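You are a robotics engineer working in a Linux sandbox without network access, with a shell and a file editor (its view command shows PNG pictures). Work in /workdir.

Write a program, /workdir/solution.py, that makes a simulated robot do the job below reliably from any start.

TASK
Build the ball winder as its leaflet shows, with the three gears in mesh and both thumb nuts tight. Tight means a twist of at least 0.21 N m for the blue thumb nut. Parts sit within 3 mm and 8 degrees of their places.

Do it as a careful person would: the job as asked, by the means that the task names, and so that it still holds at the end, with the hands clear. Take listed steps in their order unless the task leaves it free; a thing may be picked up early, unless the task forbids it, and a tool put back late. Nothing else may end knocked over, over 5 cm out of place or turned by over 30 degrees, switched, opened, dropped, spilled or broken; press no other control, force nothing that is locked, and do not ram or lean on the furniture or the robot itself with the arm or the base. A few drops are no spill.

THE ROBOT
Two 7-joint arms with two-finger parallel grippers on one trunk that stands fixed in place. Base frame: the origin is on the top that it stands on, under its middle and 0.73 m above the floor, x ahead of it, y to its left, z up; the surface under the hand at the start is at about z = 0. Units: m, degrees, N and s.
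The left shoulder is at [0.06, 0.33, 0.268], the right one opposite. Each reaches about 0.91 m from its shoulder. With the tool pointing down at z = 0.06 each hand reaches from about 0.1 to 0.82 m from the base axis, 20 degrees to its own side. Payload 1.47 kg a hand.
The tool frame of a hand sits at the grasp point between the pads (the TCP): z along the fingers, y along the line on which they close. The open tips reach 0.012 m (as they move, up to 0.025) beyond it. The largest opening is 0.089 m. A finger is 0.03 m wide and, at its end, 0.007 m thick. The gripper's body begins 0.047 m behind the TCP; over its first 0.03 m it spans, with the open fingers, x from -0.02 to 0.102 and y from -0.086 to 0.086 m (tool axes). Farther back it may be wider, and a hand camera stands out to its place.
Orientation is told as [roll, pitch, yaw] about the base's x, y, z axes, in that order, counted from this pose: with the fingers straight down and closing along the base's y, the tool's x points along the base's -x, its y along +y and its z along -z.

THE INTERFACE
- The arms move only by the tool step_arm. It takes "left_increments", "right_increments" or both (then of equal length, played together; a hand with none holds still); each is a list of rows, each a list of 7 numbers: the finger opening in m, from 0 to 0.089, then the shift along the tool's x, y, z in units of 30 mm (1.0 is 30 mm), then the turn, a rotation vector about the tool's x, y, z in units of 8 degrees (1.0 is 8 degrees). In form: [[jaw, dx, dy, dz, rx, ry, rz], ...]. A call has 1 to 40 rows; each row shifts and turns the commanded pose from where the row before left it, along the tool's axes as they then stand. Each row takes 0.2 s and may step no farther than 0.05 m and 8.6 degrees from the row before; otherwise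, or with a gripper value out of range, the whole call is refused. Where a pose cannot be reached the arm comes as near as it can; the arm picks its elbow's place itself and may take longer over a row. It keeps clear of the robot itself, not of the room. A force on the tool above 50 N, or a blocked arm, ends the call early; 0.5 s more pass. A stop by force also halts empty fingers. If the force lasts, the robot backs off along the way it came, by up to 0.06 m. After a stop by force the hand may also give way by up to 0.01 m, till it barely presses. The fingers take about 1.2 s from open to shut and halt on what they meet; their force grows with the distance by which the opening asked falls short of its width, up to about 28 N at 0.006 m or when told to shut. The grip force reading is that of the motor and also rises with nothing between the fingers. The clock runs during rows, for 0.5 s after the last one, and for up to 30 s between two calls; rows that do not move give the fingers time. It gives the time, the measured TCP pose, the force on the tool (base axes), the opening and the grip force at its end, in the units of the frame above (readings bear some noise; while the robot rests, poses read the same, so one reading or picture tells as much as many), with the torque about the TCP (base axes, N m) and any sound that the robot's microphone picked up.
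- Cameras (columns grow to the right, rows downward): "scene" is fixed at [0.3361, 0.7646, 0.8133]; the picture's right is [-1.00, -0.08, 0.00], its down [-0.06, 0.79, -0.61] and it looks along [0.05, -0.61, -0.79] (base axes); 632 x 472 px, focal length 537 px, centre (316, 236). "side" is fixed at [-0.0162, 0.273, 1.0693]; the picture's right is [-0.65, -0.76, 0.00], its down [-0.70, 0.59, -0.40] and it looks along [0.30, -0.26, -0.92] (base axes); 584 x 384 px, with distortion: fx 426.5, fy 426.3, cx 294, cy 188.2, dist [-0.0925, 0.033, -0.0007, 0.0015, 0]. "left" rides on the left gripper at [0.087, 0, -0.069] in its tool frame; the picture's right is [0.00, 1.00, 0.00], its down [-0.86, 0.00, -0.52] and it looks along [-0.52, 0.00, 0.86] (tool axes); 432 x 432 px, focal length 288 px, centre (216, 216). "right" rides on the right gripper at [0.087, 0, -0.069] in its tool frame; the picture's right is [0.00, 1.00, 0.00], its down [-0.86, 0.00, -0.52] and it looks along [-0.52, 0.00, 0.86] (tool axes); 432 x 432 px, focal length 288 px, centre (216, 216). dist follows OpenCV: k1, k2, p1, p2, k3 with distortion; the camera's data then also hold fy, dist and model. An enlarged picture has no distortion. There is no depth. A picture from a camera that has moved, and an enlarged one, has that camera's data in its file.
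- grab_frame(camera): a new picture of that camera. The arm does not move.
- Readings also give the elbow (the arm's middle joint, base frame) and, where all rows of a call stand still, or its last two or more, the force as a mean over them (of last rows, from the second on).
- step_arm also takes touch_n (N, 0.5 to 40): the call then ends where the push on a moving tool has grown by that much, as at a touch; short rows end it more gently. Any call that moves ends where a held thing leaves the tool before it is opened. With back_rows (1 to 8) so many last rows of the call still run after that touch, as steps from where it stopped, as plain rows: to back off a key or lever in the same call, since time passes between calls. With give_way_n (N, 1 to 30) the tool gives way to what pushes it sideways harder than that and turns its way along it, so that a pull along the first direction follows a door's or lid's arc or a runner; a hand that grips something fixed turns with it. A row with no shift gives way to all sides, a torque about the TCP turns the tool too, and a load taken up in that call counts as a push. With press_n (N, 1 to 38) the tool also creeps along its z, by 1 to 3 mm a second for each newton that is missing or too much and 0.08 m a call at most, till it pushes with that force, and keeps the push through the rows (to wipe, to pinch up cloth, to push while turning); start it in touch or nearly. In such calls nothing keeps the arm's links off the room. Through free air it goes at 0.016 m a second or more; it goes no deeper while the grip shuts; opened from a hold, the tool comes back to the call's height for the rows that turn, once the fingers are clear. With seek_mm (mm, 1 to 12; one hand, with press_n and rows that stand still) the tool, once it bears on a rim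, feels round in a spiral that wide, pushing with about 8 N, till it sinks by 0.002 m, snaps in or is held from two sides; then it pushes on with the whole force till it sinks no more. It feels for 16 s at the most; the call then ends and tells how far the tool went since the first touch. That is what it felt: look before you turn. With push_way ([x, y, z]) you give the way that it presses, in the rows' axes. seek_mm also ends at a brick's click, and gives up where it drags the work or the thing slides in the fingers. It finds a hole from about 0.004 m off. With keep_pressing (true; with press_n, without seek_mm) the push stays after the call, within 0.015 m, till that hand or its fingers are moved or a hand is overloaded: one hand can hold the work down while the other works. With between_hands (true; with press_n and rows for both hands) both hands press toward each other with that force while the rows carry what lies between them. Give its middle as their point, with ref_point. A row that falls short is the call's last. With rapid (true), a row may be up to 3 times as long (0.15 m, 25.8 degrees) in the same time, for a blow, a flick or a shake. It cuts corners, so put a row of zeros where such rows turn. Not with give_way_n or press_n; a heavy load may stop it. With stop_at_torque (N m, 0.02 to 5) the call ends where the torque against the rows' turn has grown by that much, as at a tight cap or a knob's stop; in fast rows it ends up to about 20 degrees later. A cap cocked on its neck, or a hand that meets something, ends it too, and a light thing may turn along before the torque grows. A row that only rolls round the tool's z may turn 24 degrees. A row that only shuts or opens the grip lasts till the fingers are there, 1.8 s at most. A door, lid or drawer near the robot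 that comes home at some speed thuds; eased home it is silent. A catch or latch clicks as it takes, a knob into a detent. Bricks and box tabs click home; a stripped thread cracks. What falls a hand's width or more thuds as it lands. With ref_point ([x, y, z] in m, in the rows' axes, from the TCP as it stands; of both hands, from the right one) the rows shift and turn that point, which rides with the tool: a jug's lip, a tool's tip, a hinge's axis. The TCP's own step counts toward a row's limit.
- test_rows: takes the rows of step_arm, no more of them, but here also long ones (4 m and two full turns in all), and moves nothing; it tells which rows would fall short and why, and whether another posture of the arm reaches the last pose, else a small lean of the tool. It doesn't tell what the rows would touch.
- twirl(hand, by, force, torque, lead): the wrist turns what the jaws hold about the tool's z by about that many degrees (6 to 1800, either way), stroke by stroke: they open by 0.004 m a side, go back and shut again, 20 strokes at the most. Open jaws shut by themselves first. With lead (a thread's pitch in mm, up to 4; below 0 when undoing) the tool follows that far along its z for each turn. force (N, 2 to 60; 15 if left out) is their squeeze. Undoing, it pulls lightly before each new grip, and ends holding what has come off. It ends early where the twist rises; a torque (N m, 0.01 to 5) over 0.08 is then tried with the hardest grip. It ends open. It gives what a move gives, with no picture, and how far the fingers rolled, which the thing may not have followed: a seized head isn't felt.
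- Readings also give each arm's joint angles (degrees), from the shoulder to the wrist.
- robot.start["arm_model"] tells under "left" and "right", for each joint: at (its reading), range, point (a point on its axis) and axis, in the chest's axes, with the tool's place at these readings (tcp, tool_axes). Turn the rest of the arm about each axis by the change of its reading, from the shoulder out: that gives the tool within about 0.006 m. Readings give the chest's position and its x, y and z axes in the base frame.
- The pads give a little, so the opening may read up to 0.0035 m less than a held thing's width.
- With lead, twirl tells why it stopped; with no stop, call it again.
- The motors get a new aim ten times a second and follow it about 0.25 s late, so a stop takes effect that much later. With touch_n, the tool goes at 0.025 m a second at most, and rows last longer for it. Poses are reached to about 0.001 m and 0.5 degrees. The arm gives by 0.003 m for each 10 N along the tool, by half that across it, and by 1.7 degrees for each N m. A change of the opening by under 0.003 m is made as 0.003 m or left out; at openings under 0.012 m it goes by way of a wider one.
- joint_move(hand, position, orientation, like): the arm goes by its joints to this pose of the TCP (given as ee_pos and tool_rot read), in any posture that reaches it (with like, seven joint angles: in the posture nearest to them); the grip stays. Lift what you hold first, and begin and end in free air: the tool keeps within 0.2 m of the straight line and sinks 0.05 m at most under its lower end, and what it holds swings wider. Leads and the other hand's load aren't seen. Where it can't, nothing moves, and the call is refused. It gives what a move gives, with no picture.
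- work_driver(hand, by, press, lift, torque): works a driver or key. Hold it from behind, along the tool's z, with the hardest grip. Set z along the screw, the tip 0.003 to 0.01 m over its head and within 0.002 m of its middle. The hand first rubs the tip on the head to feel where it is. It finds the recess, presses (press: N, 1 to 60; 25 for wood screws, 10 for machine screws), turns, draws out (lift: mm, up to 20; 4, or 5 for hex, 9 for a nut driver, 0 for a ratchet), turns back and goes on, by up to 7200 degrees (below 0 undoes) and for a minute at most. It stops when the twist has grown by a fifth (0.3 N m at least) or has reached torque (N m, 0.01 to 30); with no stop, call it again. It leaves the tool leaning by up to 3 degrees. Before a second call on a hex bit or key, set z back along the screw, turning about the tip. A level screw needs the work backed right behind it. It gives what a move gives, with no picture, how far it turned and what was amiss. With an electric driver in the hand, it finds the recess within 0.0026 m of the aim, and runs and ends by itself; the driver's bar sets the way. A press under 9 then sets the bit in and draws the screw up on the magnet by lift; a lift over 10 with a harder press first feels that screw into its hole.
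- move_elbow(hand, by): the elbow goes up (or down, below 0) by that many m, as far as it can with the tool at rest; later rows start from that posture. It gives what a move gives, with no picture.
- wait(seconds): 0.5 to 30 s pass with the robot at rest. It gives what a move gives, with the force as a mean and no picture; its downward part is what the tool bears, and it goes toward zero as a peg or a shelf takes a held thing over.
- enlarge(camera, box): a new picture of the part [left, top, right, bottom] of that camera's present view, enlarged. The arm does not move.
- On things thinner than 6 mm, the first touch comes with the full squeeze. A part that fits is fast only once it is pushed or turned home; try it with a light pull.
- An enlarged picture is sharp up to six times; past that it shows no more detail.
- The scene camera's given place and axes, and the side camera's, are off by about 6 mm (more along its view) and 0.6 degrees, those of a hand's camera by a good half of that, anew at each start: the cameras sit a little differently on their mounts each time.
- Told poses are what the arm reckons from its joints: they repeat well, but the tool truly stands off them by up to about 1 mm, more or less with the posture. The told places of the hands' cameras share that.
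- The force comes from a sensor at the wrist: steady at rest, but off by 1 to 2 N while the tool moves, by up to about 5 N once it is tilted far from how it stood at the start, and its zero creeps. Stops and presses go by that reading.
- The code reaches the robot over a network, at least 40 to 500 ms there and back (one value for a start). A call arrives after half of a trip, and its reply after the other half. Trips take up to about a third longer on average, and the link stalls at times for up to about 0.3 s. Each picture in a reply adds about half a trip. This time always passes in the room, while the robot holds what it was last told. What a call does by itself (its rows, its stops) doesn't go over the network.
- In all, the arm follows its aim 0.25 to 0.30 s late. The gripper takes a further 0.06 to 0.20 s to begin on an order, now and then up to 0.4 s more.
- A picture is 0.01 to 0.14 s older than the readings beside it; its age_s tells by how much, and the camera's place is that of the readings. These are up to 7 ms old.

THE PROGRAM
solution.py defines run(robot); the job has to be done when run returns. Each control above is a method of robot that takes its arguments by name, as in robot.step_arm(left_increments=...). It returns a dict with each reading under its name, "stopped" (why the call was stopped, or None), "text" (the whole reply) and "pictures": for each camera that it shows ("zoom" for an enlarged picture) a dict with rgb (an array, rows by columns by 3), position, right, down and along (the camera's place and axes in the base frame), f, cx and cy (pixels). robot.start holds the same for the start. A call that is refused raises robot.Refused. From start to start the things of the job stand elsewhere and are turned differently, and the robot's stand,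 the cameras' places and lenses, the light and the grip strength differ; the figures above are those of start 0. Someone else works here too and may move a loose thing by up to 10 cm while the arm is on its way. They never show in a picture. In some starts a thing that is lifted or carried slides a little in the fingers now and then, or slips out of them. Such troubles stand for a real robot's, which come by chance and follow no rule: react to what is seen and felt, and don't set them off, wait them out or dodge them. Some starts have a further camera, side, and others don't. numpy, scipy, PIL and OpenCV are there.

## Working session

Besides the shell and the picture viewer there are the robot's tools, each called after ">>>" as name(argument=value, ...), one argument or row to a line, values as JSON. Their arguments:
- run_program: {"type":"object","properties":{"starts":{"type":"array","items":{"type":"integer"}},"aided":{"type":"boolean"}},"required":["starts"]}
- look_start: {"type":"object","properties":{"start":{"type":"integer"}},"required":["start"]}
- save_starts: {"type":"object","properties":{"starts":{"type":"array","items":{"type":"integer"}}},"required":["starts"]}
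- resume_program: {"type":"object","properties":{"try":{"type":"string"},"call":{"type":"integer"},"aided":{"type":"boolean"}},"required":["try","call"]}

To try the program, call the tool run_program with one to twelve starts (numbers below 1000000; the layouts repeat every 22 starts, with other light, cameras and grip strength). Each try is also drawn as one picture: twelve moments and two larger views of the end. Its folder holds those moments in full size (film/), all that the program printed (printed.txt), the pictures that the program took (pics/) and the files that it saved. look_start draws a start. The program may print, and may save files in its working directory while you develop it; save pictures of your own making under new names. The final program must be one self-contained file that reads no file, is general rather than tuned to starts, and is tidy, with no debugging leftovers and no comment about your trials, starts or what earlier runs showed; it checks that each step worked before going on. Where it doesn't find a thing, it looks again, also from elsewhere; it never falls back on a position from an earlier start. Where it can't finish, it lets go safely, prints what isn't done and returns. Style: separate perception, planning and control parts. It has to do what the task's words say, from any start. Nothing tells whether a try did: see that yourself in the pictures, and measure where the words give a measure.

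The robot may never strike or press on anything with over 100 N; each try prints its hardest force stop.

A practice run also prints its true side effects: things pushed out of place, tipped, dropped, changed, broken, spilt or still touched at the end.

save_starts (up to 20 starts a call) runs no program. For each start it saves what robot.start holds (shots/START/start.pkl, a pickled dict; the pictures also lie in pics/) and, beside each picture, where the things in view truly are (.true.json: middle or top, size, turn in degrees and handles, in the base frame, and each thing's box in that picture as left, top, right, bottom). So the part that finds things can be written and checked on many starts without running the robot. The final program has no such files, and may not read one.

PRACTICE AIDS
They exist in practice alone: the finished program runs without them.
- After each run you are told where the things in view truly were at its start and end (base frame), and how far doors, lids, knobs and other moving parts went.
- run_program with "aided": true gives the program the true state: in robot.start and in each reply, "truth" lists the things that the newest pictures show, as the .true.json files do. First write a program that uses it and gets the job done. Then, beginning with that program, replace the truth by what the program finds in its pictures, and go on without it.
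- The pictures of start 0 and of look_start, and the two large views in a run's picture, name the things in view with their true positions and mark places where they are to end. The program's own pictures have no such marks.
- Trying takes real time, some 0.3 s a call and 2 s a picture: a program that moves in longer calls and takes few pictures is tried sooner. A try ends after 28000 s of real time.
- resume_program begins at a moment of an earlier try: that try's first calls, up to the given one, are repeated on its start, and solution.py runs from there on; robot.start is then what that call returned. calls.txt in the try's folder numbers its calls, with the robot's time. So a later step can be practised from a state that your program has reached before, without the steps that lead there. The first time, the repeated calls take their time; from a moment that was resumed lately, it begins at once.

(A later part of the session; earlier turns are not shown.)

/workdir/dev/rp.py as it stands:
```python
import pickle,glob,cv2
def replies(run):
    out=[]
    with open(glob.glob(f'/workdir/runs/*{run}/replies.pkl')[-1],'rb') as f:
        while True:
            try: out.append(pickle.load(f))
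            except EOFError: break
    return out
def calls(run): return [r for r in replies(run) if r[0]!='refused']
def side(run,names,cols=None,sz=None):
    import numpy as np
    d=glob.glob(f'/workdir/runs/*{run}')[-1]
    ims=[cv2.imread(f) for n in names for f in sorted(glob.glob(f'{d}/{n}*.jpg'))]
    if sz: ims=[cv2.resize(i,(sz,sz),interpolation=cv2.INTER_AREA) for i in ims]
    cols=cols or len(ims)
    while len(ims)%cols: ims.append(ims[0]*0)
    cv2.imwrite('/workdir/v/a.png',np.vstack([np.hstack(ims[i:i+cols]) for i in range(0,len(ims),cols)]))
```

```bash
cd /workdir/dev; cat src/74_handle.py src/80_job.py
```

```text
THREAD_PITCH = 1.25     # mm
TIGHT = 0.3             # N m; well over the 0.21 that is asked for
STUCK = 7.0             # N; far more than any one part weighs


def paces(*stretches):
    """Row lengths for stretches of (length, longest row), at most 40 in all."""
    steps = []
    for length, pace in stretches:
        if length > 0.05 * MM:
            count = int(np.ceil(length / pace))
            steps += [length / count] * count
    return steps[:40]


def close_on(hand, transfer):
    """From the high pose of a transfer: close in on its part, measure it once more and grip it."""
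    part, visit = transfer.part, transfer.pick
    kind, views = part.kind, part.views
    part.views, part.doubtful = [], True
    hand.glide(visit.near)
    if not remeasure(hand, part, views + [hand.close_up(part.outline)]):
        raise Trouble(f"the {kind.name} does not lie as it did")
    contact = part.pose @ transfer.in_part
    near = contact @ inverse(visit.contact) @ visit.near
    hand.glide(near)
    way = (contact - hand.aim)[:3, 3]
    hand.feel(way, paces((np.linalg.norm(way), 4 * MM)), 6)
    arrived = hand.miss(contact) < 2.5 * MM
    if arrived:
        hand.set_jaw(SHUT)
    note('gripped', kind.name, arrived, 'opening %.1f of %.1f' % (hand.opening / MM, transfer.width / MM), fmt(inverse(hand.tool) @ part.pose), 'F', hand.force)  #DBG
    if not (arrived and -4.5 * MM < hand.opening - transfer.width < 2 * MM):
        hand.set_jaw(transfer.width + JAW_PLAY)
        hand.glide(near)
        raise Trouble(f"the fingers did not close on the {kind.name}")


def take(hand, transfer):
    """From the high pose of a transfer: grip its part and lift it to travelling height."""
    part, kind = transfer.part, transfer.part.kind
    with hand.venture(transfer.pick.contact):
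        close_on(hand, transfer)
    if part.outline[:, 2].min() > hand.bench.ground(part.middle) + 5 * MM and kind is WASHER:
        hand.bench.perches.append(slab((-9, 9), (-9, 9), (-8, 0)).at(part.pose))
    part.state = "held"
    hand.load = Load(part, centred(inverse(hand.tool) @ part.pose), transfer.width)
    if kind is NUT and hand.bench.over_axle(part.middle):
        unscrew(hand)
    lift(hand, transfer.pick.lift, np.linalg.norm(transfer.pick.lift))
    measure_load(hand)
    hand.rise()


def lift(hand, direction, height):
    """Draw the load away from where it stands, or let go of it if it holds fast there."""
    if height > MM and hand.feel(direction, paces((height, 5 * MM)), STUCK):
        part = hand.load.part
        note('LIFT stopped', hand.force, hand.rig.readings['stopped'])  #DBG
        let_go(hand, hand.held, "loose")
        raise Trouble(f"the {part.kind.name} holds fast")


def carry_to(hand, seat):
    """Bring the load to a little way above a seat.  Returns the pose that it is to have there."""
    visit = hand.visit(seat)
    if visit is None:
        raise Trouble(f"there is no way to set the {hand.load.part.kind.name} down as it is held")
    with hand.venture(visit.contact):
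        hand.travel(visit.posture)
        hand.glide(visit.near)
    return visit.part_pose


def aim_at(hand, step, pose):
    """Where the load has to go, as the hand's camera sees it from here, given about where that is."""
    bench, kind = hand.bench, step.kind
    motion = sight_base(hand, pose[:3, 3])
    mate, near = step.mate(bench), hand.aim
    if mate:
        aside = near @ make_pose([-kind.shape.high[0] * bool(step.host), 0, 0])
        if hand.space().obstacles.clearance(hand.cloud, between([near, aside])) > 3 * MM:
            hand.glide(aside)
        seen = sight_mate(hand, mate, motion)
        motion = seen if step.host else motion
        pose = nearest(step.seat(bench).poses, pose)
        hand.glide(near)
    if not measure_load(hand):
        hand.rise()
        if not measure_load(hand):
            raise Trouble(f"the camera does not show how the {kind.name} is held")
        hand.glide(near)
    goal = motion @ pose
    if not kind.period:
        goal = make_pose(goal[:3, 3], swing(hand.held[:3, 2], goal[:3, 2]) @ hand.held[:3, :3])
    return goal


def height_over(hand, goal):
    return float((hand.held - goal)[:3, 3] @ goal[:3, 2])


def slide_on(hand, goal, entry, home, seek):
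    """Set the load on its pin or into its hole and slide it down.  Returns whether it got to a height."""
    axis, part = goal[:3, 2], hand.load.part
    hand.glide(shifted(goal, (entry + 3 * MM) * axis) @ inverse(hand.load.in_hand), 0.04)
    note('lined up', fmt(inverse(goal) @ hand.held), 'F', hand.force)  #DBG
    rest = hand.force  #DBG
    beyond_seat = 0 if part.kind is WASHER else 2 * MM
    hand.feel(-axis, paces((6 * MM, MM), (entry - 7 * MM, 3 * MM), (4 * MM + beyond_seat, MM)), 6)
    note('slid', fmt(inverse(goal) @ hand.held), 'dF', hand.force - rest, (hand.rig.readings['stopped'] or '')[:18])  #DBG
    if height_over(hand, goal) > home:
        hand.press(-axis, 8, seek_mm=seek)
        note('sought', fmt(inverse(goal) @ hand.held), 'dF', hand.force - rest, (hand.rig.readings['stopped'] or '')[:18])  #DBG
    if home < height_over(hand, goal) < entry - 4.5 * MM:
        hand.press(-axis, 20)
        note('pushed', fmt(inverse(goal) @ hand.held), 'dF', hand.force - rest, (hand.rig.readings['stopped'] or '')[:18])  #DBG
    measure_load(hand)
    note('   left', fmt(inverse(goal) @ hand.held))  #DBG
    return height_over(hand, goal) < home + 0.7 * MM


def true_up(hand, step):
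    """Swing the load round its axle, with what it sits on, till they face the way that the leaflet shows."""
    bench = hand.bench
    pointer = hand.held if step.kind.period else step.mate(bench).pose
    degrees = wrap(FACING - heading((inverse(bench.base) @ pointer)[:3, 0]))
    note('off by %.1f' % degrees)  #DBG
    if abs(degrees) > 1:
        matrix, pivot = turn(EZ, degrees), apply(bench.base, np.array(step.axle) * MM)
        hand.step(hand.line_to(turned(hand.aim, matrix, pivot), 0.01, 10), touch_n=15)
        note('   swung', hand.force, hand.rig.readings['stopped'])  #DBG
        for part in bench.in_state("fitted"):
            if distance(part.pose[:2, 3], pivot[:2]) < 45 * MM:
                part.pose = turned(part.pose, matrix, pivot)


def let_go(hand, pose, state):
    """Open the fingers, with the part at this pose, and draw them back and up."""
    load, tool = hand.load, hand.aim
    hand.set_jaw(load.width + JAW_PLAY)
    hand.load, load.part.pose, load.part.state = None, pose, state
    hand.glide(withdrawal(load.part.kind, pose, tool, load.width), 0.06, 4 * MM)
    hand.rise()


def screw_down(hand, goal):
    """Turn a nut that stands on its thread till it is tight.  Returns whether it got so."""
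    load, axis = hand.load, goal[:3, 2]
    for _ in range(7):
        hand.jaw = load.width + JAW_PLAY
        stopped = hand.move("twirl", None, hand=hand.name, by=900, lead=THREAD_PITCH, torque=TIGHT)
        height = height_over(hand, goal)
        note('twirl', fmt(inverse(goal) @ hand.held), stopped)  #DBG
        if stopped and "torque asked" in stopped:
            return True
        if stopped and "nothing" in stopped or height < -3 * MM:
            break
        upright = make_pose(goal[:3, 3] + max(height, 0) * axis, swing(hand.held[:3, 2], axis) @ hand.held[:3, :3])
        hand.glide(upright @ inverse(load.in_hand), 0.02)
    return False


def unscrew(hand):
    """Undo the nut between the fingers till it has come off its thread."""
    load = hand.load
    for _ in range(5):
        hand.jaw = load.width + JAW_PLAY
        stopped = hand.move("twirl", None, hand=hand.name, by=-900, lead=-THREAD_PITCH, torque=3 * TIGHT)
        note('untwirl', fmt(hand.held), stopped)  #DBG
        if stopped and "come off" in stopped:
            hand.jaw = SHUT
            return
    let_go(hand, hand.held, "loose")
    raise Trouble("the thumb nut does not come off")


def set_in(hand, step):
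    """Carry the load to its seat, fit it there and let go."""
    part, kind = hand.load.part, step.kind
    for seek in (2, 3, 4):
        seat = step.seat(hand.bench)
        pose = carry_to(hand, seat)
        goal = aim_at(hand, step, pose)
        if slide_on(hand, goal, seat.entry, step.home * MM, seek):
            if step.axle:
                true_up(hand, step)
            done = kind is not NUT or screw_down(hand, goal)
            pose = nearest(step.seat(hand.bench).poses, goal)
            let_go(hand, shifted(pose, -step.fall * MM * seat.axis), "fitted")
            if done and check_seated(hand, part, step):
                return
            hand.bench.lose(part, part.middle)
            raise Dropped(f"the {kind.name} does not sit right")
        lift(hand, seat.axis, seat.entry + 12 * MM - height_over(hand, goal))
        hand.rise()
    raise Trouble(f"the {kind.name} does not go on")


def set_down(hand, seat):
    """Lay the load down on the ground at a seat."""
    part, pose = hand.load.part, carry_to(hand, seat)
    measure_load(hand)
    hand.glide(shifted(pose, 8 * MM * EZ) @ inverse(hand.load.in_hand), 0.05)
    fall = apply(pose, part.kind.shape.corners)[:, 2].min() - MAT_LEVEL
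    hand.feel(-EZ, paces((fall + 12 * MM, MM)), 3)
    note('set down', part.kind.name, fmt(pose), fmt(hand.held), hand.rig.readings['stopped'])  #DBG
    let_go(hand, make_pose([*hand.held[:2, 3], pose[2, 3] - fall], pose[:3, :3]), "loose")


# =============================================================================
# JOB
# =============================================================================

class Job:
    """Works through the leaflet."""
    PATIENCE = 12       # attempts at one step

    def __init__(self, robot):
        self.rig = Rig(robot)
        self.bench, self.hands = self.rig.bench, self.rig.hands

    def free_hand(self, name):
        """The hand of this name, with the other one out of its way."""
        self.hands[name].other.park()
        return self.hands[name]

    def hand_near(self, place):
        return self.free_hand("left" if place[1] > 0 else "right")

    def get_ready(self):
        for hand in self.hands.values():
            hand.park()
        views = []
        for name in HANDS:
            hand = self.free_hand(name)
            views += find_bearings(hand) + survey(hand)
        self.bench.base = hand.optics.base
        self.bench.take_stock(views)
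        for kind, s, al in LOG: note('stock', kind.name, '%.2f' % s.score, fmt(s.pose), al)  #DBG
        for kind in self.bench.missing():
            self.search(kind, views)

    # ---- parts that are not where they were

    def outlooks(self, kind):
        """More and more pictures: first round where a part of this kind was last, then all over the bench."""
        place = self.bench.traces.get(kind)
        if place is not None:
            place = np.append(place[:2], MAT_LEVEL)
            hand = self.hand_near(place)
            yield look_around(hand, place, 0.03, 3, close=False)
            for angle in range(0, 360, 120):
                aside = place + turn(EZ, angle) @ EX * 0.11
                yield look_around(hand, aside, 0.03, 2, close=False)
        for shift in ((0, 0), (-0.06, -0.09), (0.05, 0.09)):
            for name in HANDS:
                yield survey(self.free_hand(name), shift)

    def search(self, kind, views=()):
        """Look for a missing part till it is found.  Returns whether it was."""
        note('search', kind.name)  #DBG
        views, mirages = list(views), []
        for more in itertools.chain([[]], self.outlooks(kind)):
            views += more
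            for sighting in self.bench.candidates(kind, views)[:2] if len(views) > 1 else ():
                part = Part(kind, sighting.pose)
                note('   candidate %.2f' % sighting.score, fmt(part.pose))  #DBG
                if sighting.score > 0.15 and all(distance(part.middle, place) > 0.02 for place in mirages):
                    if study(self.hand_near(part.middle), part):
                        self.bench.add(part)
                        return True
                    mirages.append(part.middle)
        return False

    def still_there(self, hand, part):
        """From above a part, check on it and on its neighbours.  Returns whether the plan for it holds."""
        bench, wide = self.bench, hand.picture()
        gone = [other for other in bench.in_state("loose")
                if distance(other.middle, part.middle) < 0.18 and bench.gone_from(wide, other)]
        if not gone:
            views = [hand.close_up(part.outline)] if wide.inside(wide.project(part.outline)).all() else []
            doubtful = part.doubtful or part.tilt > 2 and not part.views
            before, part.doubtful = part.pose, False
            if not doubtful and not views:
                return True
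            if not doubtful and remeasure(hand, part, part.views + views):
                part.views = part.views[-3:] + views
                return distance(before[:3, 3], part.pose[:3, 3]) < 5 * MM
            if study(hand, part, views):
                return False
        for other in gone or [part]:
            note('gone', other.kind.name, fmt(other.pose)); show(wide, [other.piece], 'gone')  #DBG
            bench.lose(other, other.middle)
        for other in gone:
            self.search(other.kind)
        return False

    # ---- one step

    def plan(self, step):
        """The best transfer of a part to the step's seat or, failing that, toward it."""
        bench, seat = self.bench, step.seat(self.bench)
        steepest = 0 if step.kind is NUT else 180
        errands = [Errand({name: hand.space(part) for name, hand in self.hands.items()}, part)
                   for part in bench.of_kind(step.kind, "loose")]
        for limit in (EASY, NEVER):
            for errand in errands:
                errand.limit = limit
            transfers = [transfer for errand in errands if (transfer := errand.to(seat, steepest))]
            if transfers:
                return min(transfers, key=lambda transfer: transfer.cost), True
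            for errand in errands:
                if transfer := errand.by_way_of(free_spots(bench, errand.part), seat, steepest):
                    return transfer, False
        for part in (errand.part for errand in errands):
            if not study(self.hand_near(part.middle), part):
                bench.lose(part, part.middle)
        for hand in self.hands.values():
            hand.barred.clear()
        raise Trouble(f"there is no way to take the {step.kind.name}")

    def attempt(self, step):
        """Get on with a step.  Returns whether it is done."""
        if self.bench.in_state("held"):
            raise Trouble("a hand is not free")
        if not self.bench.of_kind(step.kind, "loose") and not self.search(step.kind):
            raise Impasse(f"the {step.kind.name} is nowhere to be seen")
        transfer, direct = self.plan(step)
        hand = self.free_hand(transfer.hand)
        note('plan', step.title, hand.name, 'direct' if direct else 'STAGED', 'cost %.1f' % transfer.cost, fmt(transfer.in_part))  #DBG
        with hand.venture(transfer.pick.contact):
            hand.travel(transfer.pick.posture)
        hand.set_jaw(transfer.width + JAW_PLAY)
        if not self.still_there(hand, transfer.part):
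            return False
        take(hand, transfer)
        if direct:
            set_in(hand, step)
        else:
            set_down(hand, transfer.seat)
        return direct

    def lay_aside(self, hand):
        """Put down what a hand holds, in a free spot."""
        load = hand.load
        kind, spots = load.part.kind, free_spots(self.bench, load.part, 6)
        seats = (standing_seats(kind, spots[:3])
                 + [seat for tilt in kind.lies for seat in resting_seats(kind, spots[:3], tilt)]
                 + [seat_as_held(kind, spot, load.in_hand, load.width) for spot in spots])
        seat = next(filter(hand.visit, seats), None)
        if seat is None:
            raise Trouble(f"there is no room to put the {kind.name} down")
        set_down(hand, seat)

    def recover(self):
        """Leave both hands empty and up in the air."""
        for hand in self.hands.values():
            for _ in range(3):
                try:
                    hand.rise()
                    if hand.load:
                        self.lay_aside(hand)
                    break
                except Trouble as trouble:
                    note('RECOVER', trouble)  #DBG
                    continue

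    def fell_into_place(self, step):
        """After a part was lost over its seat, look whether it is on it.  Returns whether it sits right."""
        bench, kind = self.bench, step.kind
        seat, place = step.seat(bench), bench.traces[kind]
        if distance(place[:2], seat.poses[0][:2, 3]) > 0.06:
            return False
        hand = self.hand_near(place)
        home = shifted(seat.poses[0], -step.fall * MM * seat.axis)
        part = find_on_seat(hand, kind, Seat([home], step.entry * MM, seat.axis))
        if part is None:
            return False
        bench.add(part)
        pose = step.seated(home, part.pose)
        if pose is not None and kind is not NUT:
            part.pose, part.state = pose, "fitted"
        return part.state == "fitted"

    def carry_out(self, step):
        note('=====', step.title)  #DBG
        last = "it was not got into place"
        for _ in range(self.PATIENCE):
            try:
                if self.attempt(step):
                    return
            except Trouble as trouble:
                note('TROUBLE', trouble)  #DBG
                last = str(trouble)
                self.recover()
                if isinstance(trouble, Dropped) and self.fell_into_place(step):
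                    return
        raise Impasse(last)

    def stand_back(self):
        self.recover()
        for hand in self.hands.values():
            try:
                hand.park()
            except Trouble as trouble:
                print(f"The {hand.name} arm is not parked: {trouble}")


def run(robot):
    job, done = Job(robot), 0
    try:
        job.get_ready()
        for step in STEPS:
            job.carry_out(step)
            done += 1
        print("The ball winder is built.")
    except (Trouble, Impasse) as reason:
        print(f"Stopped: {reason}.  Not done: {', '.join(step.title for step in STEPS[done:])}.")
    job.stand_back()
```

```bash
cd /workdir/dev; cat src/72_look.py src/32_bench.py src/00_head.py src/01_dbg.py
```

```text
BASE_VIEWS = ((0.27, 0, 0), (0.26, -60, 35), (0.26, 60, 35), (0.27, 0, 50))     # reach, yaw, tilt
SURVEY_VIEWS = ([(-0.055, y, 0) for y in (0.09, 0.27, 0.44)]                    # x and y from the base, tilt
                + [(0.155, y, 18) for y in (0.44, 0.27, 0.09)])


def try_travel(hand, postures):
    """Go to the first of some postures that can be reached.  Returns whether one could."""
    for posture in postures:
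        try:
            hand.travel(posture)
            return True
        except Trouble as trouble:
            note('try_travel', trouble)  #DBG
            if hand.load:
                raise
    return False


def look_from(hand, tool):
    space = hand.airspace()
    return (space.obstacles.clearance(hand.cloud, tool) > 2 * MM
            and try_travel(hand, space.postures(tool, hand.joints)[0][:20:8]))


def find_bearings(hand):
    """Find the base, and calibrate the hand's camera on it.  Returns the pictures taken."""
    optics = hand.optics
    for x, y in ((0.36, 0.1), (0.33, -0.05), (0.4, 0.3), (0.45, 0.0)):
        if not look_from(hand, camera_over([x, y * hand.side, 0], 0.45, 0, 0)):
            continue
        views = [hand.picture()]
        optics.base = find_base(views[0])
        if optics.base is None:
            continue
        if hand.bench.base is None:
            hand.bench.base = optics.base
        features = apply(optics.base, np.array([(*POST_HOLES[0], 0), (*GUIDE_HOLE, 0), IDLER_AXLE, SPOOL_AXLE]) * MM)
        for reach, yaw, tilt in BASE_VIEWS:
            if look_from(hand, camera_over(apply(optics.base, [0.005, -0.01, 0.011]), reach, yaw * hand.side, tilt)):
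                views += [hand.picture(), hand.close_up(features, 20 * MM)]
        if len(views) >= 7 and calibrate(optics, views):
            note('calibrated', hand.name, fmt(optics.base), fmt(optics.mount_error)); keep_optics(hand.rig)  #DBG
            return [view.renewed() for view in views if view.f == views[0].f]
    raise Trouble(f"the {hand.name} camera does not find the base")


def survey(hand, shift=(0.0, 0.0)):
    """Pictures of this hand's half of the bench."""
    views = []
    for x, y, tilt in SURVEY_VIEWS:
        target = hand.optics.base[:3, 3] * [1, 1, 0] + [x + shift[0], (y + shift[1]) * hand.side, 0]
        if look_from(hand, camera_over(target, 0.33, 0, tilt)):
            views.append(hand.picture())
    return views


def look_around(hand, target, size, count, views=(), without=(), close=True):
    """Add pictures of a place from new sides."""
    views = list(views)
    for _ in range(count):
        postures = viewpoints(hand.space(*without), hand.joints, hand.cloud, target, size, [v.eye for v in views])
        if try_travel(hand, postures[:3]):
            views.append(hand.close_up(target[None], size + 8 * MM) if close else hand.picture())
    return views


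def stood_flat(hand, kind, pose):
    """The pose made exactly upright on the ground, or None if it is far from that."""
    ground = ground_level(hand.bench.base, pose[:3, 3]) + hand.optics.base[2, 3] - BOARD_LEVEL
    levels = [ground + perch * MM for perch in (kind.perches if kind.stands else kind.perches[:1])]
    level = min(levels, key=lambda z: abs(z - pose[2, 3]))
    if angle_between(pose[:3, 2], EZ) > 6 or abs(level - pose[2, 3]) > 2.5 * MM:
        return None
    upright = turned(pose, swing(pose[:3, 2], EZ), apply(pose, kind.shape.middle))
    return shifted(upright, (level - upright[2, 3]) * EZ)


def remeasure(hand, part, views):
    """Fit a loose part anew, as the last of the views shows it.  Returns whether it is where it was thought."""
    kind, screens = part.kind, hand.bench.screens(part)
    found, doubt = settle(kind, part.pose, views, screens, spread(3, 1.5, 3, 5)), spread(0.5, 0.5, 0.7, 1)
    uprights = [stood_flat(hand, kind, pose) for pose in (found.pose, part.pose)]
    for upright in [pose for pose in uprights if pose is not None][:1]:
        flat = settle(kind, upright, views, screens, spread(3, 0.4, 0.01, 5))
        if flat.support > found.support - 0.06:
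            found, doubt = flat, spread(1, 0.1, 0.01, 2)
    last = settle(kind, found.pose, views[-1:], screens, doubt, 1)
    sure = found.support > 0.5 and last.support > 0.42 and min(found.score, last.score) > FAIR_SCORE
    note('remeasure', kind.name, len(views), 'score %.2f %.2f support %.2f %.2f' % (found.score, last.score, found.support, last.support), fmt(part.pose), '->', fmt(last.pose), 'OK' if sure else 'UNSURE')  #DBG
    show(views[-1], [(kind.shape, last.pose)], ('loose ' if sure else 'unsure ') + kind.name, screens)  #DBG
    if sure:
        part.pose = last.pose
    return sure


def study(hand, part, views=()):
    """Measure a loose part from several sides.  Returns whether it was seen."""
    kind, screens = part.kind, hand.bench.screens(part)
    views = look_around(hand, part.middle, kind.shape.reach, 3 - len(views), views, [part])
    if len(views) < 2:
        return False
    found = settle_turned(kind, part.pose, views, screens, spread(4, 4, 8, 10), 3)
    for tilts in (kind.rests, range(10, 180, 20)):
        if found.score < 0.6 - 0.15 * (tilts != kind.rests) and max(v.likeness(kind.colour).mean() for v in views) > 0.02:
            other = locate(kind, part.middle, 12 * MM, views, screens, hand.bench.ground, tilts)
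            found = max(found, other, key=lambda sighting: sighting.score)
    note('study', kind.name, len(views), 'score %.2f support %.2f' % (found.score, found.support), fmt(part.pose), '->', fmt(found.pose))  #DBG
    for i, v in enumerate(views): show(v, [(kind.shape, found.pose)], 'study%d %s' % (i, kind.name), screens)  #DBG
    if found.score < FAIR_SCORE or found.support < 0.45:
        return False
    part.pose, part.views = found.pose, views
    return True


def measure_load(hand):
    """Find how the part now sits in the fingers.  Returns whether the picture showed that."""
    load, kind = hand.load, hand.load.part.kind
    view = hand.close_up(apply(hand.held, kind.shape.corners), 10 * MM)
    pose = fit_in_hand(kind, view, load.in_hand, tip_reach(load.width) - 8 * MM, hand.bench.screens())
    note('in hand', kind.name, 'NOT SEEN' if pose is None else 'support %.2f ' % edge_support(kind.shape, pose, [view], hand.bench.screens()) + fmt(inverse(load.in_hand) @ inverse(view.tool) @ pose))  #DBG
    show(view, [(kind.shape, hand.held if pose is None else pose)], 'held ' + kind.name, hand.bench.screens())  #DBG
    if pose is not None:
        load.in_hand = inverse(view.tool) @ pose
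    return pose is not None


def sight_base(hand, place):
    """How the base, with all that is fitted, seems moved at a place, from where the hand now stands."""
    bench, view = hand.bench, hand.picture()
    screens = [(hand.load.part.kind.shape, hand.held)] + [part.piece for part in bench.in_state("loose")]
    fit = Fit(BASE_SHAPE, bench.base, [view], spread(1, 0.7, 0.01, 0.1), screens, frame=make_pose(place),
              riders=[part.piece for part in bench.in_state("fitted")], wobble=0)
    fit.refine(2, 1.5, 1, 0.7, 0.5)
    note('sight', 'support %.2f' % fit.support, mm(fit.values[:3]), 'sd', mm(fit.errors[:3]))  #DBG
    show(view, [(s, fit.motion @ p) for s, p in fit.pieces], 'sight', screens + fit.pieces)  #DBG
    return fit.motion if fit.support > 0.3 else np.eye(4)


def sight_mate(hand, mate, motion):
    """Note how a fitted part has turned on its axle.  Returns how it seems moved, given how the base does."""
    view = hand.close_up(mate.outline)
    screens = hand.bench.screens(mate) + [(hand.load.part.kind.shape, hand.held)]
    fit = Fit(mate.kind.shape, motion @ mate.pose, [view], spread(0.6, 0.4, 0.7, 4), screens,
              frame=motion @ mate.pose, wobble=0)
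    fit.search(spread(0.9, 0, 0, 7)).refine(1, 1, 0.7, 0.5)
    note('mate', mate.kind.name, 'support %.2f seen %.0f' % (fit.support, fit.seen / MM), fmt(inverse(motion @ mate.pose) @ fit.pose))  #DBG
    show(view, [(mate.kind.shape, fit.pose)], 'mate', screens)  #DBG
    if fit.support < 0.45 or fit.seen < 40 * MM:
        return motion
    mate.pose = spun(mate.pose, np.degrees(fit.values[5]))
    return fit.pose @ inverse(mate.pose)


def check_seated(hand, part, step):
    """Look at a part that has been set in, and note how it is turned.  Returns whether it sits right."""
    kind, screens = part.kind, hand.bench.screens(part)
    views = [hand.close_up(part.outline)]
    for _ in range(3):
        found = settle_turned(kind, part.pose, views, screens, spread(1, 1, 1.5, 5), 1.5)
        note('seated', kind.name, len(views), 'score %.2f support %.2f' % (found.score, found.support), fmt(inverse(part.pose) @ found.pose))  #DBG
        show(views[-1], [(kind.shape, found.pose)], 'seated ' + kind.name, screens)  #DBG
        pose = step.seated(part.pose, found.pose)
        if found.support > 0.5 and found.score > 0.1 and pose is not None:
            part.pose = pose
            return True
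        if len(views) < 3:
            views = look_around(hand, part.middle, kind.shape.reach, 1, views, [part])
    return False


def find_on_seat(hand, kind, seat):
    """A part that stands on its seat's pin or in its hole, at whatever height, or None."""
    screens = hand.bench.screens()
    views = look_around(hand, apply(seat.poses[0], kind.shape.middle), kind.shape.reach + seat.entry / 2, 2)
    guesses = [shifted(seat.poses[0], height * seat.axis) for height in np.arange(0, seat.entry + 3 * MM, 3 * MM)]
    found = max((settle_turned(kind, guess, views, screens, spread(1.5, 1.5, 4, 8), 2) for guess in guesses),
                key=lambda sighting: sighting.score)
    note('on seat', kind.name, 'score %.2f support %.2f' % (found.score, found.support), fmt(inverse(seat.poses[0]) @ found.pose))  #DBG
    return Part(kind, found.pose, views=views) if found.score > FAIR_SCORE and found.support > 0.55 else None


@dataclass(eq=False)
class Part:
    kind: Kind
    pose: np.ndarray
    state: str = "loose"        # or "held", "fitted", "prop"
    views: list = field(default_factory=list)   # close-ups of it as it lies now
    doubtful: bool = False      # whether it may have moved since it was measured

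    @property
    def middle(self):
        return apply(self.pose, self.kind.shape.middle)

    @property
    def tilt(self):
        return angle_between(self.pose[:3, 2], EZ)

    @property
    def outline(self):
        return apply(self.pose, self.kind.shape.corners)

    @property
    def blocks(self):
        return [block.at(self.pose, 2 * MM * (self.state == "loose")) for block in self.kind.blocks]

    @property
    def piece(self):
        return self.kind.shape, self.pose


class Bench:
    """What is known of the base and of the parts around it."""

    def __init__(self):
        self.base = None
        self.parts = []
        self.perches = []       # what parts stood on before they were taken
        self.traces = {}        # for each kind that has gone astray, where it was last

    def of_kind(self, kind, state=None):
        return [part for part in self.parts if part.kind is kind and state in (None, part.state)]

    def in_state(self, state):
        return [part for part in self.parts if part.state == state]

    def others(self, without):
        return [part for part in self.parts if part not in without and part.state != "held"]

    def screens(self, *without):
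        return ([(BASE_SHAPE, self.base), (LEAFLET_SHAPE, self.base)]
                + [part.piece for part in self.others(without)])

    def blocks(self, *without):
        if self.base is None:
            return [slab((-1000, 1000), (520 * side, 1500 * side), (0, 2000)) for side in (1, -1)]
        return ([block.at(self.base) for block in GROUND_BLOCKS + ROOM_BLOCKS + BASE_BLOCKS] + self.perches
                + [block for part in self.others(without) for block in part.blocks])

    def ground(self, points):
        """The level on which a thing would lie at each of some points."""
        level = ground_level(self.base, points)
        for gear in (part for part in self.in_state("fitted") if part.kind.teeth):
            over = np.linalg.norm(points[..., :2] - gear.pose[:2, 3], axis=-1) < 2 * MM * gear.kind.teeth
            level = np.where(over, BOARD_LEVEL + 16 * MM, level)
        return level

    def over_axle(self, point):
        local = apply(inverse(self.base), point)
        return any(distance(local[:2], np.array(axle[:2]) * MM) < 6 * MM for axle in AXLES)

    def missing(self):
        return [kind for kind in KINDS if len(self.of_kind(kind)) < kind.count]

    def add(self, part):
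        self.parts.append(part)
        if part.kind is GUIDE and part.tilt < 10 and self.ground(part.middle) < BOARD_LEVEL:
            self.parts = [other for other in self.parts if other.kind is not GUIDE_STAND]
            self.parts.append(Part(GUIDE_STAND, part.pose, "prop"))

    def lose(self, part, place):
        self.parts.remove(part)
        self.traces[part.kind] = place

    def candidates(self, kind, views):
        """Sightings of parts of a kind that are not yet known, the best first."""
        wanted, sightings = kind.count - len(self.of_kind(kind)), []
        places = GroundMap(self.base, *BENCH_AREA, 3 * MM, self.ground).likely_places(kind, views, self.screens())
        for place in itertools.islice(places, wanted + 5):
            screens = self.screens() + [(kind.shape, s.pose) for s in sightings if s.score > FAIR_SCORE]
            near = views_of(place, views)
            if len(near) >= 2:
                found = locate(kind, place, 8 * MM + 0.4 * kind.body.reach, near, screens, self.ground)
                sightings = self._distinct(kind, sightings + [found])
            if sum(s.score > GOOD_SCORE for s in sightings) == wanted:
                break
        return sightings

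    def _distinct(self, kind, sightings):
        """The best of some sightings that take up room of their own."""
        taken, kept = [part.middle for part in self.others(())], []
        for sighting in sorted(sightings, key=lambda s: -s.score):
            middle = apply(sighting.pose, kind.shape.middle)
            if all(distance(middle, other) > min(kind.shape.high[0], 12 * MM) for other in taken):
                taken.append(middle)
                kept.append(sighting)
        return kept

    def take_stock(self, views):
        """Add the parts that the views show."""
        for kind in self.missing():
            sightings = self.candidates(kind, views)
            for sighting in sightings[:kind.count - len(self.of_kind(kind))]:
                LOG.append((kind, sighting, ' '.join('%.2f' % s.score for s in sightings if s.score > 0.1)))  #DBG
                if sighting.score > FAIR_SCORE:
                    self.add(Part(kind, sighting.pose))

    def gone_from(self, view, part):
        """Whether a view shows bare ground where a part was."""
        body = view.mask([(part.kind.body, part.pose)])
        seen = body & view.free(self.screens(part), part.outline[:, 2].min(), 2 * MM)
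        if not view.inside(view.project(part.middle), 10) or seen.sum() < max(0.6 * body.sum(), 40):
            return False
        bare = np.max([view.likeness(ground)[seen] for ground in BACKDROPS[-1]], axis=0).mean()
        return bare > 0.5 and view.likeness(part.kind.colour)[seen].mean() < 0.35
"""Build the ball winder from its kit with the two-arm robot.

The file is laid out in five parts:

  KIT         the shapes of the parts and where they sit on the base
  PERCEPTION  finding and measuring things in the hand cameras' pictures
  PLANNING    arm kinematics, clearances, choice of grips and viewpoints
  CONTROL     moving the hands, gripping, setting in, screwing
  JOB         the leaflet's steps, each one checked before the next

Lengths are in metres and angles in degrees.  A pose is a 4 x 4 matrix in the
robot's base frame unless its name says otherwise.
"""
import contextlib
import functools
import itertools
from dataclasses import dataclass, field

import cv2
import numpy as np
from scipy.spatial import ConvexHull
from scipy.spatial.distance import cdist
from scipy.spatial.transform import Rotation

MM = 0.001
EX, EY, EZ = np.eye(3)
HANDS = ("left", "right")


def unit(v):
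    v = np.asarray(v, float)
    return v / np.maximum(np.linalg.norm(v, axis=-1, keepdims=True), 1e-12)


def rotation(rotvec):
    """Rotation matrix of a rotation vector in radians."""
    return cv2.Rodrigues(np.asarray(rotvec, float))[0]


def rotvec(matrix):
    return Rotation.from_matrix(matrix).as_rotvec()


def turn(axis, degrees):
    return rotation(unit(axis) * np.radians(degrees))


def swing(a, b):
    """The shortest rotation that takes direction a to direction b."""
    axis = np.cross(unit(a), unit(b))
    if np.linalg.norm(axis) < 1e-9:
        axis = np.cross(a, EX if abs(unit(a)[0]) < 0.9 else EY)
    return turn(axis, angle_between(a, b))


def angle_between(a, b):
    return float(np.degrees(np.arccos(np.clip(unit(a) @ unit(b), -1, 1))))


def heading(v):
    return float(np.degrees(np.arctan2(v[1], v[0])))


def wrap(degrees, period=360.0):
    return (degrees + period / 2) % period - period / 2


def make_pose(position=(0, 0, 0), matrix=np.eye(3)):
    pose = np.eye(4)
    pose[:3, :3], pose[:3, 3] = matrix, position
    return pose


def inverse(pose):
    return make_pose(-pose[:3, :3].T @ pose[:3, 3], pose[:3, :3].T)


def apply(pose, points):
    return np.asarray(points, float) @ pose[:3, :3].T + pose[:3, 3]


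def shifted(pose, shift):
    return make_pose(pose[:3, 3] + shift, pose[:3, :3])


def turned(pose, matrix, pivot):
    return make_pose(pivot + matrix @ (pose[:3, 3] - pivot), matrix @ pose[:3, :3])


def spun(pose, degrees):
    """The pose turned about its own z axis."""
    return pose @ make_pose(matrix=turn(EZ, degrees))


def distance(a, b):
    return float(np.linalg.norm(np.asarray(a) - np.asarray(b)))


LOG = []
CALLS = [0]
VERBOSE = [0]
SHOTS = []


def fmt(pose):
    z = pose[:3, 2]
    return '(%.2f %.2f %.2f) tilt %.2f@%.0f yaw %.1f' % (*(pose[:3, 3] * 1000), angle_between(z, EZ), heading(z), heading(pose[:3, 0]))


def mm(v):
    return '[' + ' '.join('%.2f' % (x * 1000) for x in np.ravel(v)) + ']'


def note(*words):
    with open('notes.txt', 'a') as f:
        print('#%d' % CALLS[0], *words, file=f)


def trace(control, arguments, reply):
    CALLS[0] += 1
    import pickle
    with open('replies.pkl', 'ab') as f:
        pickle.dump((control, arguments, dict(reply, text=reply['text'][-600:], pictures={k: dict(p, rgb=cv2.imencode('.png', p['rgb'])[1]) for k, p in reply.get('pictures', {}).items()})), f)
    if control in ('grab_frame', 'enlarge') or 'left_ee_pos' not in reply:
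        return
    h = arguments.get('hand') or ('left' if 'left_increments' in arguments else 'right' if 'right_increments' in arguments else VERBOSE[0] or 'left')
    VERBOSE[0] = h
    with open('trace.txt', 'a') as f:
        opts = {k: v for k, v in arguments.items() if 'increments' not in k and k not in ('like', 'position', 'orientation', 'hand')}
        print('#%d' % CALLS[0], '%.1f' % reply['t'], control, h, len(arguments.get(h + '_increments', [])), opts, mm(reply[h + '_ee_pos']), reply[h + '_tool_rot'], 'F', reply[h + '_contact_force'],
              'M', reply[h + '_moment'], 'jaw', reply[h + '_opening'], reply[h + '_grip_force'], reply['stopped'], reply.get('sound') or '', file=f)
        if control == 'twirl' or 'seek_mm' in arguments or 'press_n' in arguments or 'heard' in reply['text'] or 'sound' in reply['text']:
            print('   TEXT', ' | '.join(l for l in reply['text'].split('\n') if not l.startswith(('left_', 'right_', 'chest', 't:'))), file=f)


def show(view, items, label, screens=()):
    im = cv2.resize(view.rgb[..., ::-1], None, fx=1.5, fy=1.5, interpolation=cv2.INTER_CUBIC).copy()
    for shape, pose in items:
        e = expected_edges(view, shape, pose, screens_before(view, shape, pose, screens))
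        for p, o in zip(e.pixels, e.outline):
            cv2.circle(im, tuple((((p + 0.5) * 1.5 - 0.5) * 16).round().astype(int).tolist()), 12, (255, 0, 255) if o else (255, 80, 0), -1, cv2.LINE_AA, 4)
    cv2.putText(im, '#%d %s' % (CALLS[0], label), (3, 18), 0, 0.6, (0, 255, 255), 1)
    cv2.imwrite('o%04d_%s.jpg' % (CALLS[0], label.split()[0]), im)


def keep_optics(rig):
    import pickle
    pickle.dump({n: (h.optics.mount_error, h.optics.gains, h.optics.base) for n, h in rig.hands.items()}, open('optics.pkl', 'wb'))
```

```bash
cd /workdir/dev; grep -l test_rows *.py ../runs/*/printed.txt 2>/dev/null | head; cat build.py; cat t47.py | head -60; cat t35.py; cat t21.py; cat t31.py
```

```text
x_col.py
x_m.py
import glob,sys,os,re
final='--final' in sys.argv
files=[f for f in sorted(glob.glob('/workdir/dev/src/*.py')) if not (final and 'dbg' in f)]
s=''.join(open(f).read() for f in files)
if final: s=''.join(l for l in s.splitlines(True) if not l.rstrip().endswith('#DBG'))
for extra in sys.argv[1:]:
    if extra!='--final': s+='\n\n'+open(extra).read()
compile(s,'solution.py','exec')
open('/workdir/solution.py','w').write(s)
from t21 import *
import rp
def report(h,q,qo=None):
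    a=arms[h];q=np.array(q);B=a.balls(q)[0];T=a.tools(q)[0]
    print(h,q,fmt(T))
    d=np.linalg.norm(B[:,:2]-a.shoulder[:2],axis=1)-BALL_RADII-0.06
    print('   column gap by ball',[(int(BALL_LINKS[i]),LINK_BALLS[i,1:4].astype(int).tolist(),int(d[i]*1000),int(B[i,2]*1000)) for i in np.argsort(d) if BALL_LINKS[i]>2][:5])
    pts=apply(T,jaw_cloud(.024).fine);dd=np.linalg.norm(pts[:,:2]-a.shoulder[:2],axis=1)-.06;print('   cloud gap %.1f at'%(dd.min()*1000),mm(jaw_cloud(.024).fine[dd.argmin()]))
    axis=apply(T,np.outer([0,-.05,-.1,-.15,-.2],EZ));print('   axis dist',np.round(np.linalg.norm(axis[:,:2]-a.shoulder[:2],axis=1)*1000),np.round(axis[:,2]*1000))
    i,j=BALL_PAIRS;own=np.linalg.norm(B[i]-B[j],axis=1)-BALL_RADII[i]-BALL_RADII[j];k=own.argmin();print('   own',int(own[k]*1000),LINK_BALLS[i[k]],LINK_BALLS[j[k]])
    if qo is not None:
        O=arms[OTHER[h]].balls(np.array(qo))[0];D=cdist(B,O)-BALL_RADII[:,None]-BALL_RADII;i,j=np.unravel_index(D.argmin(),D.shape);print('   other',int(D.min()*1000),LINK_BALLS[i],LINK_BALLS[j])
report('left',[72.3,17.8,3.5,112.0,-1.4,50.3,-73.4],[-44.5,-39.1,21.5,121.4,8.8,104.4,153.0])
for run,h,ns in (('028_start11','left',(214,215,255,256)),('028_start21','right',(622,623,661,712,717))):
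    c=rp.calls(run)
    for n in ns: report(h,c[n][2][h+'_joint angles']);print('      ',[v for k,v in c[n][2].items() if 'reach' in k])
from t31 import *
def solve(n,kind,xy,flip=False):
    b=bench(n);part=min(b.of_kind(kind),key=lambda p:distance(p.pose[:2,3]*1000,xy))
    steps=[st for st in STEPS if st.kind is kind]
    for st in STEPS:
        if st is steps[-1]: break
        p=[q for q in b.of_kind(st.kind,'loose') if q is not part][0];p.pose=st.seat(b).poses[0];p.state='fitted'
    st=steps[-1];steep=0 if kind is NUT else 180
    print('==',n,kind.name,fmt(part.pose))
    for i in range(4):
        t=time.time();e=Errand(spaces_for(b,part),part)
        for e.limit in (EASY,NEVER):
            tr=e.to(st.seat(b),steep)
            if tr: print('   direct',desc(tr),e.limit,'%.0fs'%(time.time()-t));return
            tr=e.by_way_of(free_spots(b,part),st.seat(b),steep)
            if tr: print('   ',e.limit,fmt(tr.pick.contact),np.round(tr.pick.posture));break
        print('   staged',desc(tr),fmt(tr.seat.poses[0]) if tr else '','%.0fs'%(time.time()-t),flush=True)
        if not tr: return
        part.pose=tr.seat.poses[0] if tr.seat.tilt>30 else resting_seat(kind,np.append(tr.seat.poses[0][:2,3],MAT_LEVEL),0).poses[0]
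CASES=[(120,BUSH,(428,385)),(129,BUSH,(466,489)),(109,BUSH,(167,0)),(121,BUSH,(165,271)),(112,POST,(176,-68)),(109,NUT,(152,-357)),(131,NUT,(175,-357)),(113,NUT,(132,26)),(119,SPOOL,(139,-186)),(123,SPOOL,(152,68)),(130,SPOOL,(413,-363))]
if __name__=='__main__':
    for i in map(int,sys.argv[1:]): solve(*CASES[i])
from load import *; load(globals()); exec(open('dbg.py').read())
np.set_printoptions(precision=2,suppress=True,linewidth=170)
S=start(0); arms={h:Arm(S['arm_model'][h],np.array(S['chest position'])) for h in HANDS}
KN={k.name:k for k in KINDS}
def bench(n):
    base,parts=pickle.load(open(f'bench{n}.pkl','rb'))
    b=Bench();b.base=base;b.parts=[Part(KN[k],p) for k,p in parts];return b
OTHER={'left':'right','right':'left'}
def parkq(h):
    sg=1 if h=='left' else -1
    q0=np.array(S[OTHER[h]+'_joint angles'])
    return Space(arms[h],[slab((-1000,1000),(-1000,1000),(-200,200))],arms[OTHER[h]],q0).postures(make_pose([0.3,sg*0.38,0.38],tool_down(0,10)))[0][0]
PARK={h:parkq(h) for h in HANDS}
def pitch_of(in_part): return angle_between(in_part[:3,2],-EZ)
def spaces_for(b,part): return {h:Space(arms[h],b.blocks(part),arms[OTHER[h]],PARK[OTHER[h]]) for h in HANDS}
def desc(tr): return ('%s cost %.1f pitch %.0f lean %.0f'%(tr.hand,tr.cost,pitch_of(tr.in_part),angle_between(tr.pick.contact[:3,2],-EZ)) if tr else 'NONE')
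if __name__=='__main__':
  for n in [int(a) for a in sys.argv[1:]] or [109]:
    b=bench(n);print('==',n)
    for st in STEPS:
        seat=st.seat(b);t=time.time();res=[];steep=0 if st.kind is NUT else 180
        for part in b.of_kind(st.kind,'loose'):
            e=Errand(spaces_for(b,part),part);tr=e.to(seat,steep)
            res.append((tr.cost if tr else NEVER,tr,part,e))
        c,tr,part,e=min(res,key=lambda r:r[0])
        if len(sys.argv)<=2 or not tr or c>7 or pitch_of(tr.in_part)>20:
          print('%-28s'%st.title,fmt(part.pose),'|',desc(tr),'%.1fs'%(time.time()-t))
        if not tr:
            tr=e.by_way_of(free_spots(b,part),seat,steep);print('     staged',desc(tr),fmt(tr.seat.poses[0]) if tr else '','%.1fs'%(time.time()-t))
        part.pose=seat.poses[0];part.state='fitted'
from t21 import *
from collections import Counter
def why(space,kind,pose,in_part,width):
    tool=pose@in_part;lean=angle_between(tool[:3,2],-EZ)
    if lean>=MOST_LEAN: return None
    ob=space.obstacles
    for op in (width-MM,width+JAW_PLAY):
        d=ob.distances(apply(tool,jaw_cloud(op).fine));
        if d.min()<0.9*MM: return 'hit%d'%d.min(0).argmin()
    if not len(space.postures(tool,step=5)[0]): return 'posture'
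    s=Site(space,kind,[pose],30*MM*EZ,True)
    contact=tool;empty,loaded=jaw_cloud(width+JAW_PLAY),loaded_cloud(kind,inverse(in_part),width)
    withdrawn,lifted=withdrawal(kind,pose,contact,width),shifted(contact,s.lift)
    ew=[contact,withdrawn,aloft(space,withdrawn,empty)];lw=[contact,lifted,aloft(space,lifted,loaded)]
    own=Obstacles([b.at(pose) for b in kind.blocks])
    for i,(th,cl,way) in enumerate(((ob,empty,ew),(own,empty,ew),(ob,jaw_cloud(width),lw[:2]),(ob,loaded,lw[1:]))):
        if th.clearance(cl,between(way),2*MM)<0.8*MM: return 'way%d'%i
    return 'OK' if s._visit(pose,in_part,width) else 'follow'
def case(n,kind,xy):
    b=bench(n);part=min(b.of_kind(kind),key=lambda p:distance(p.pose[:2,3]*1000,xy))
    for st in STEPS:
        if st.kind is kind: break
        p=[q for q in b.of_kind(st.kind,'loose')][0];p.pose=st.seat(b).poses[0];p.state='fitted'
    sp=spaces_for(b,part);print('==',n,kind.name,fmt(part.pose))
    for pitch in range(-165,181,15):
        if abs(abs(pitch)-part.tilt)<66:
            print(pitch,len(grips_for(kind,pitch,part.tilt>60)),{h:dict(Counter(w for g in grips_for(kind,pitch,part.tilt>60) for a in g.azimuths for w in [why(sp[h],kind,part.pose,g.at(a),g.width)] if w)) for h in HANDS})
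    return b,part,sp
if __name__=='__main__':
  for c in ((120,BUSH,(428,385)),(109,BUSH,(167,0)),(109,NUT,(152,-357)),(113,NUT,(132,26))): case(*c)
```

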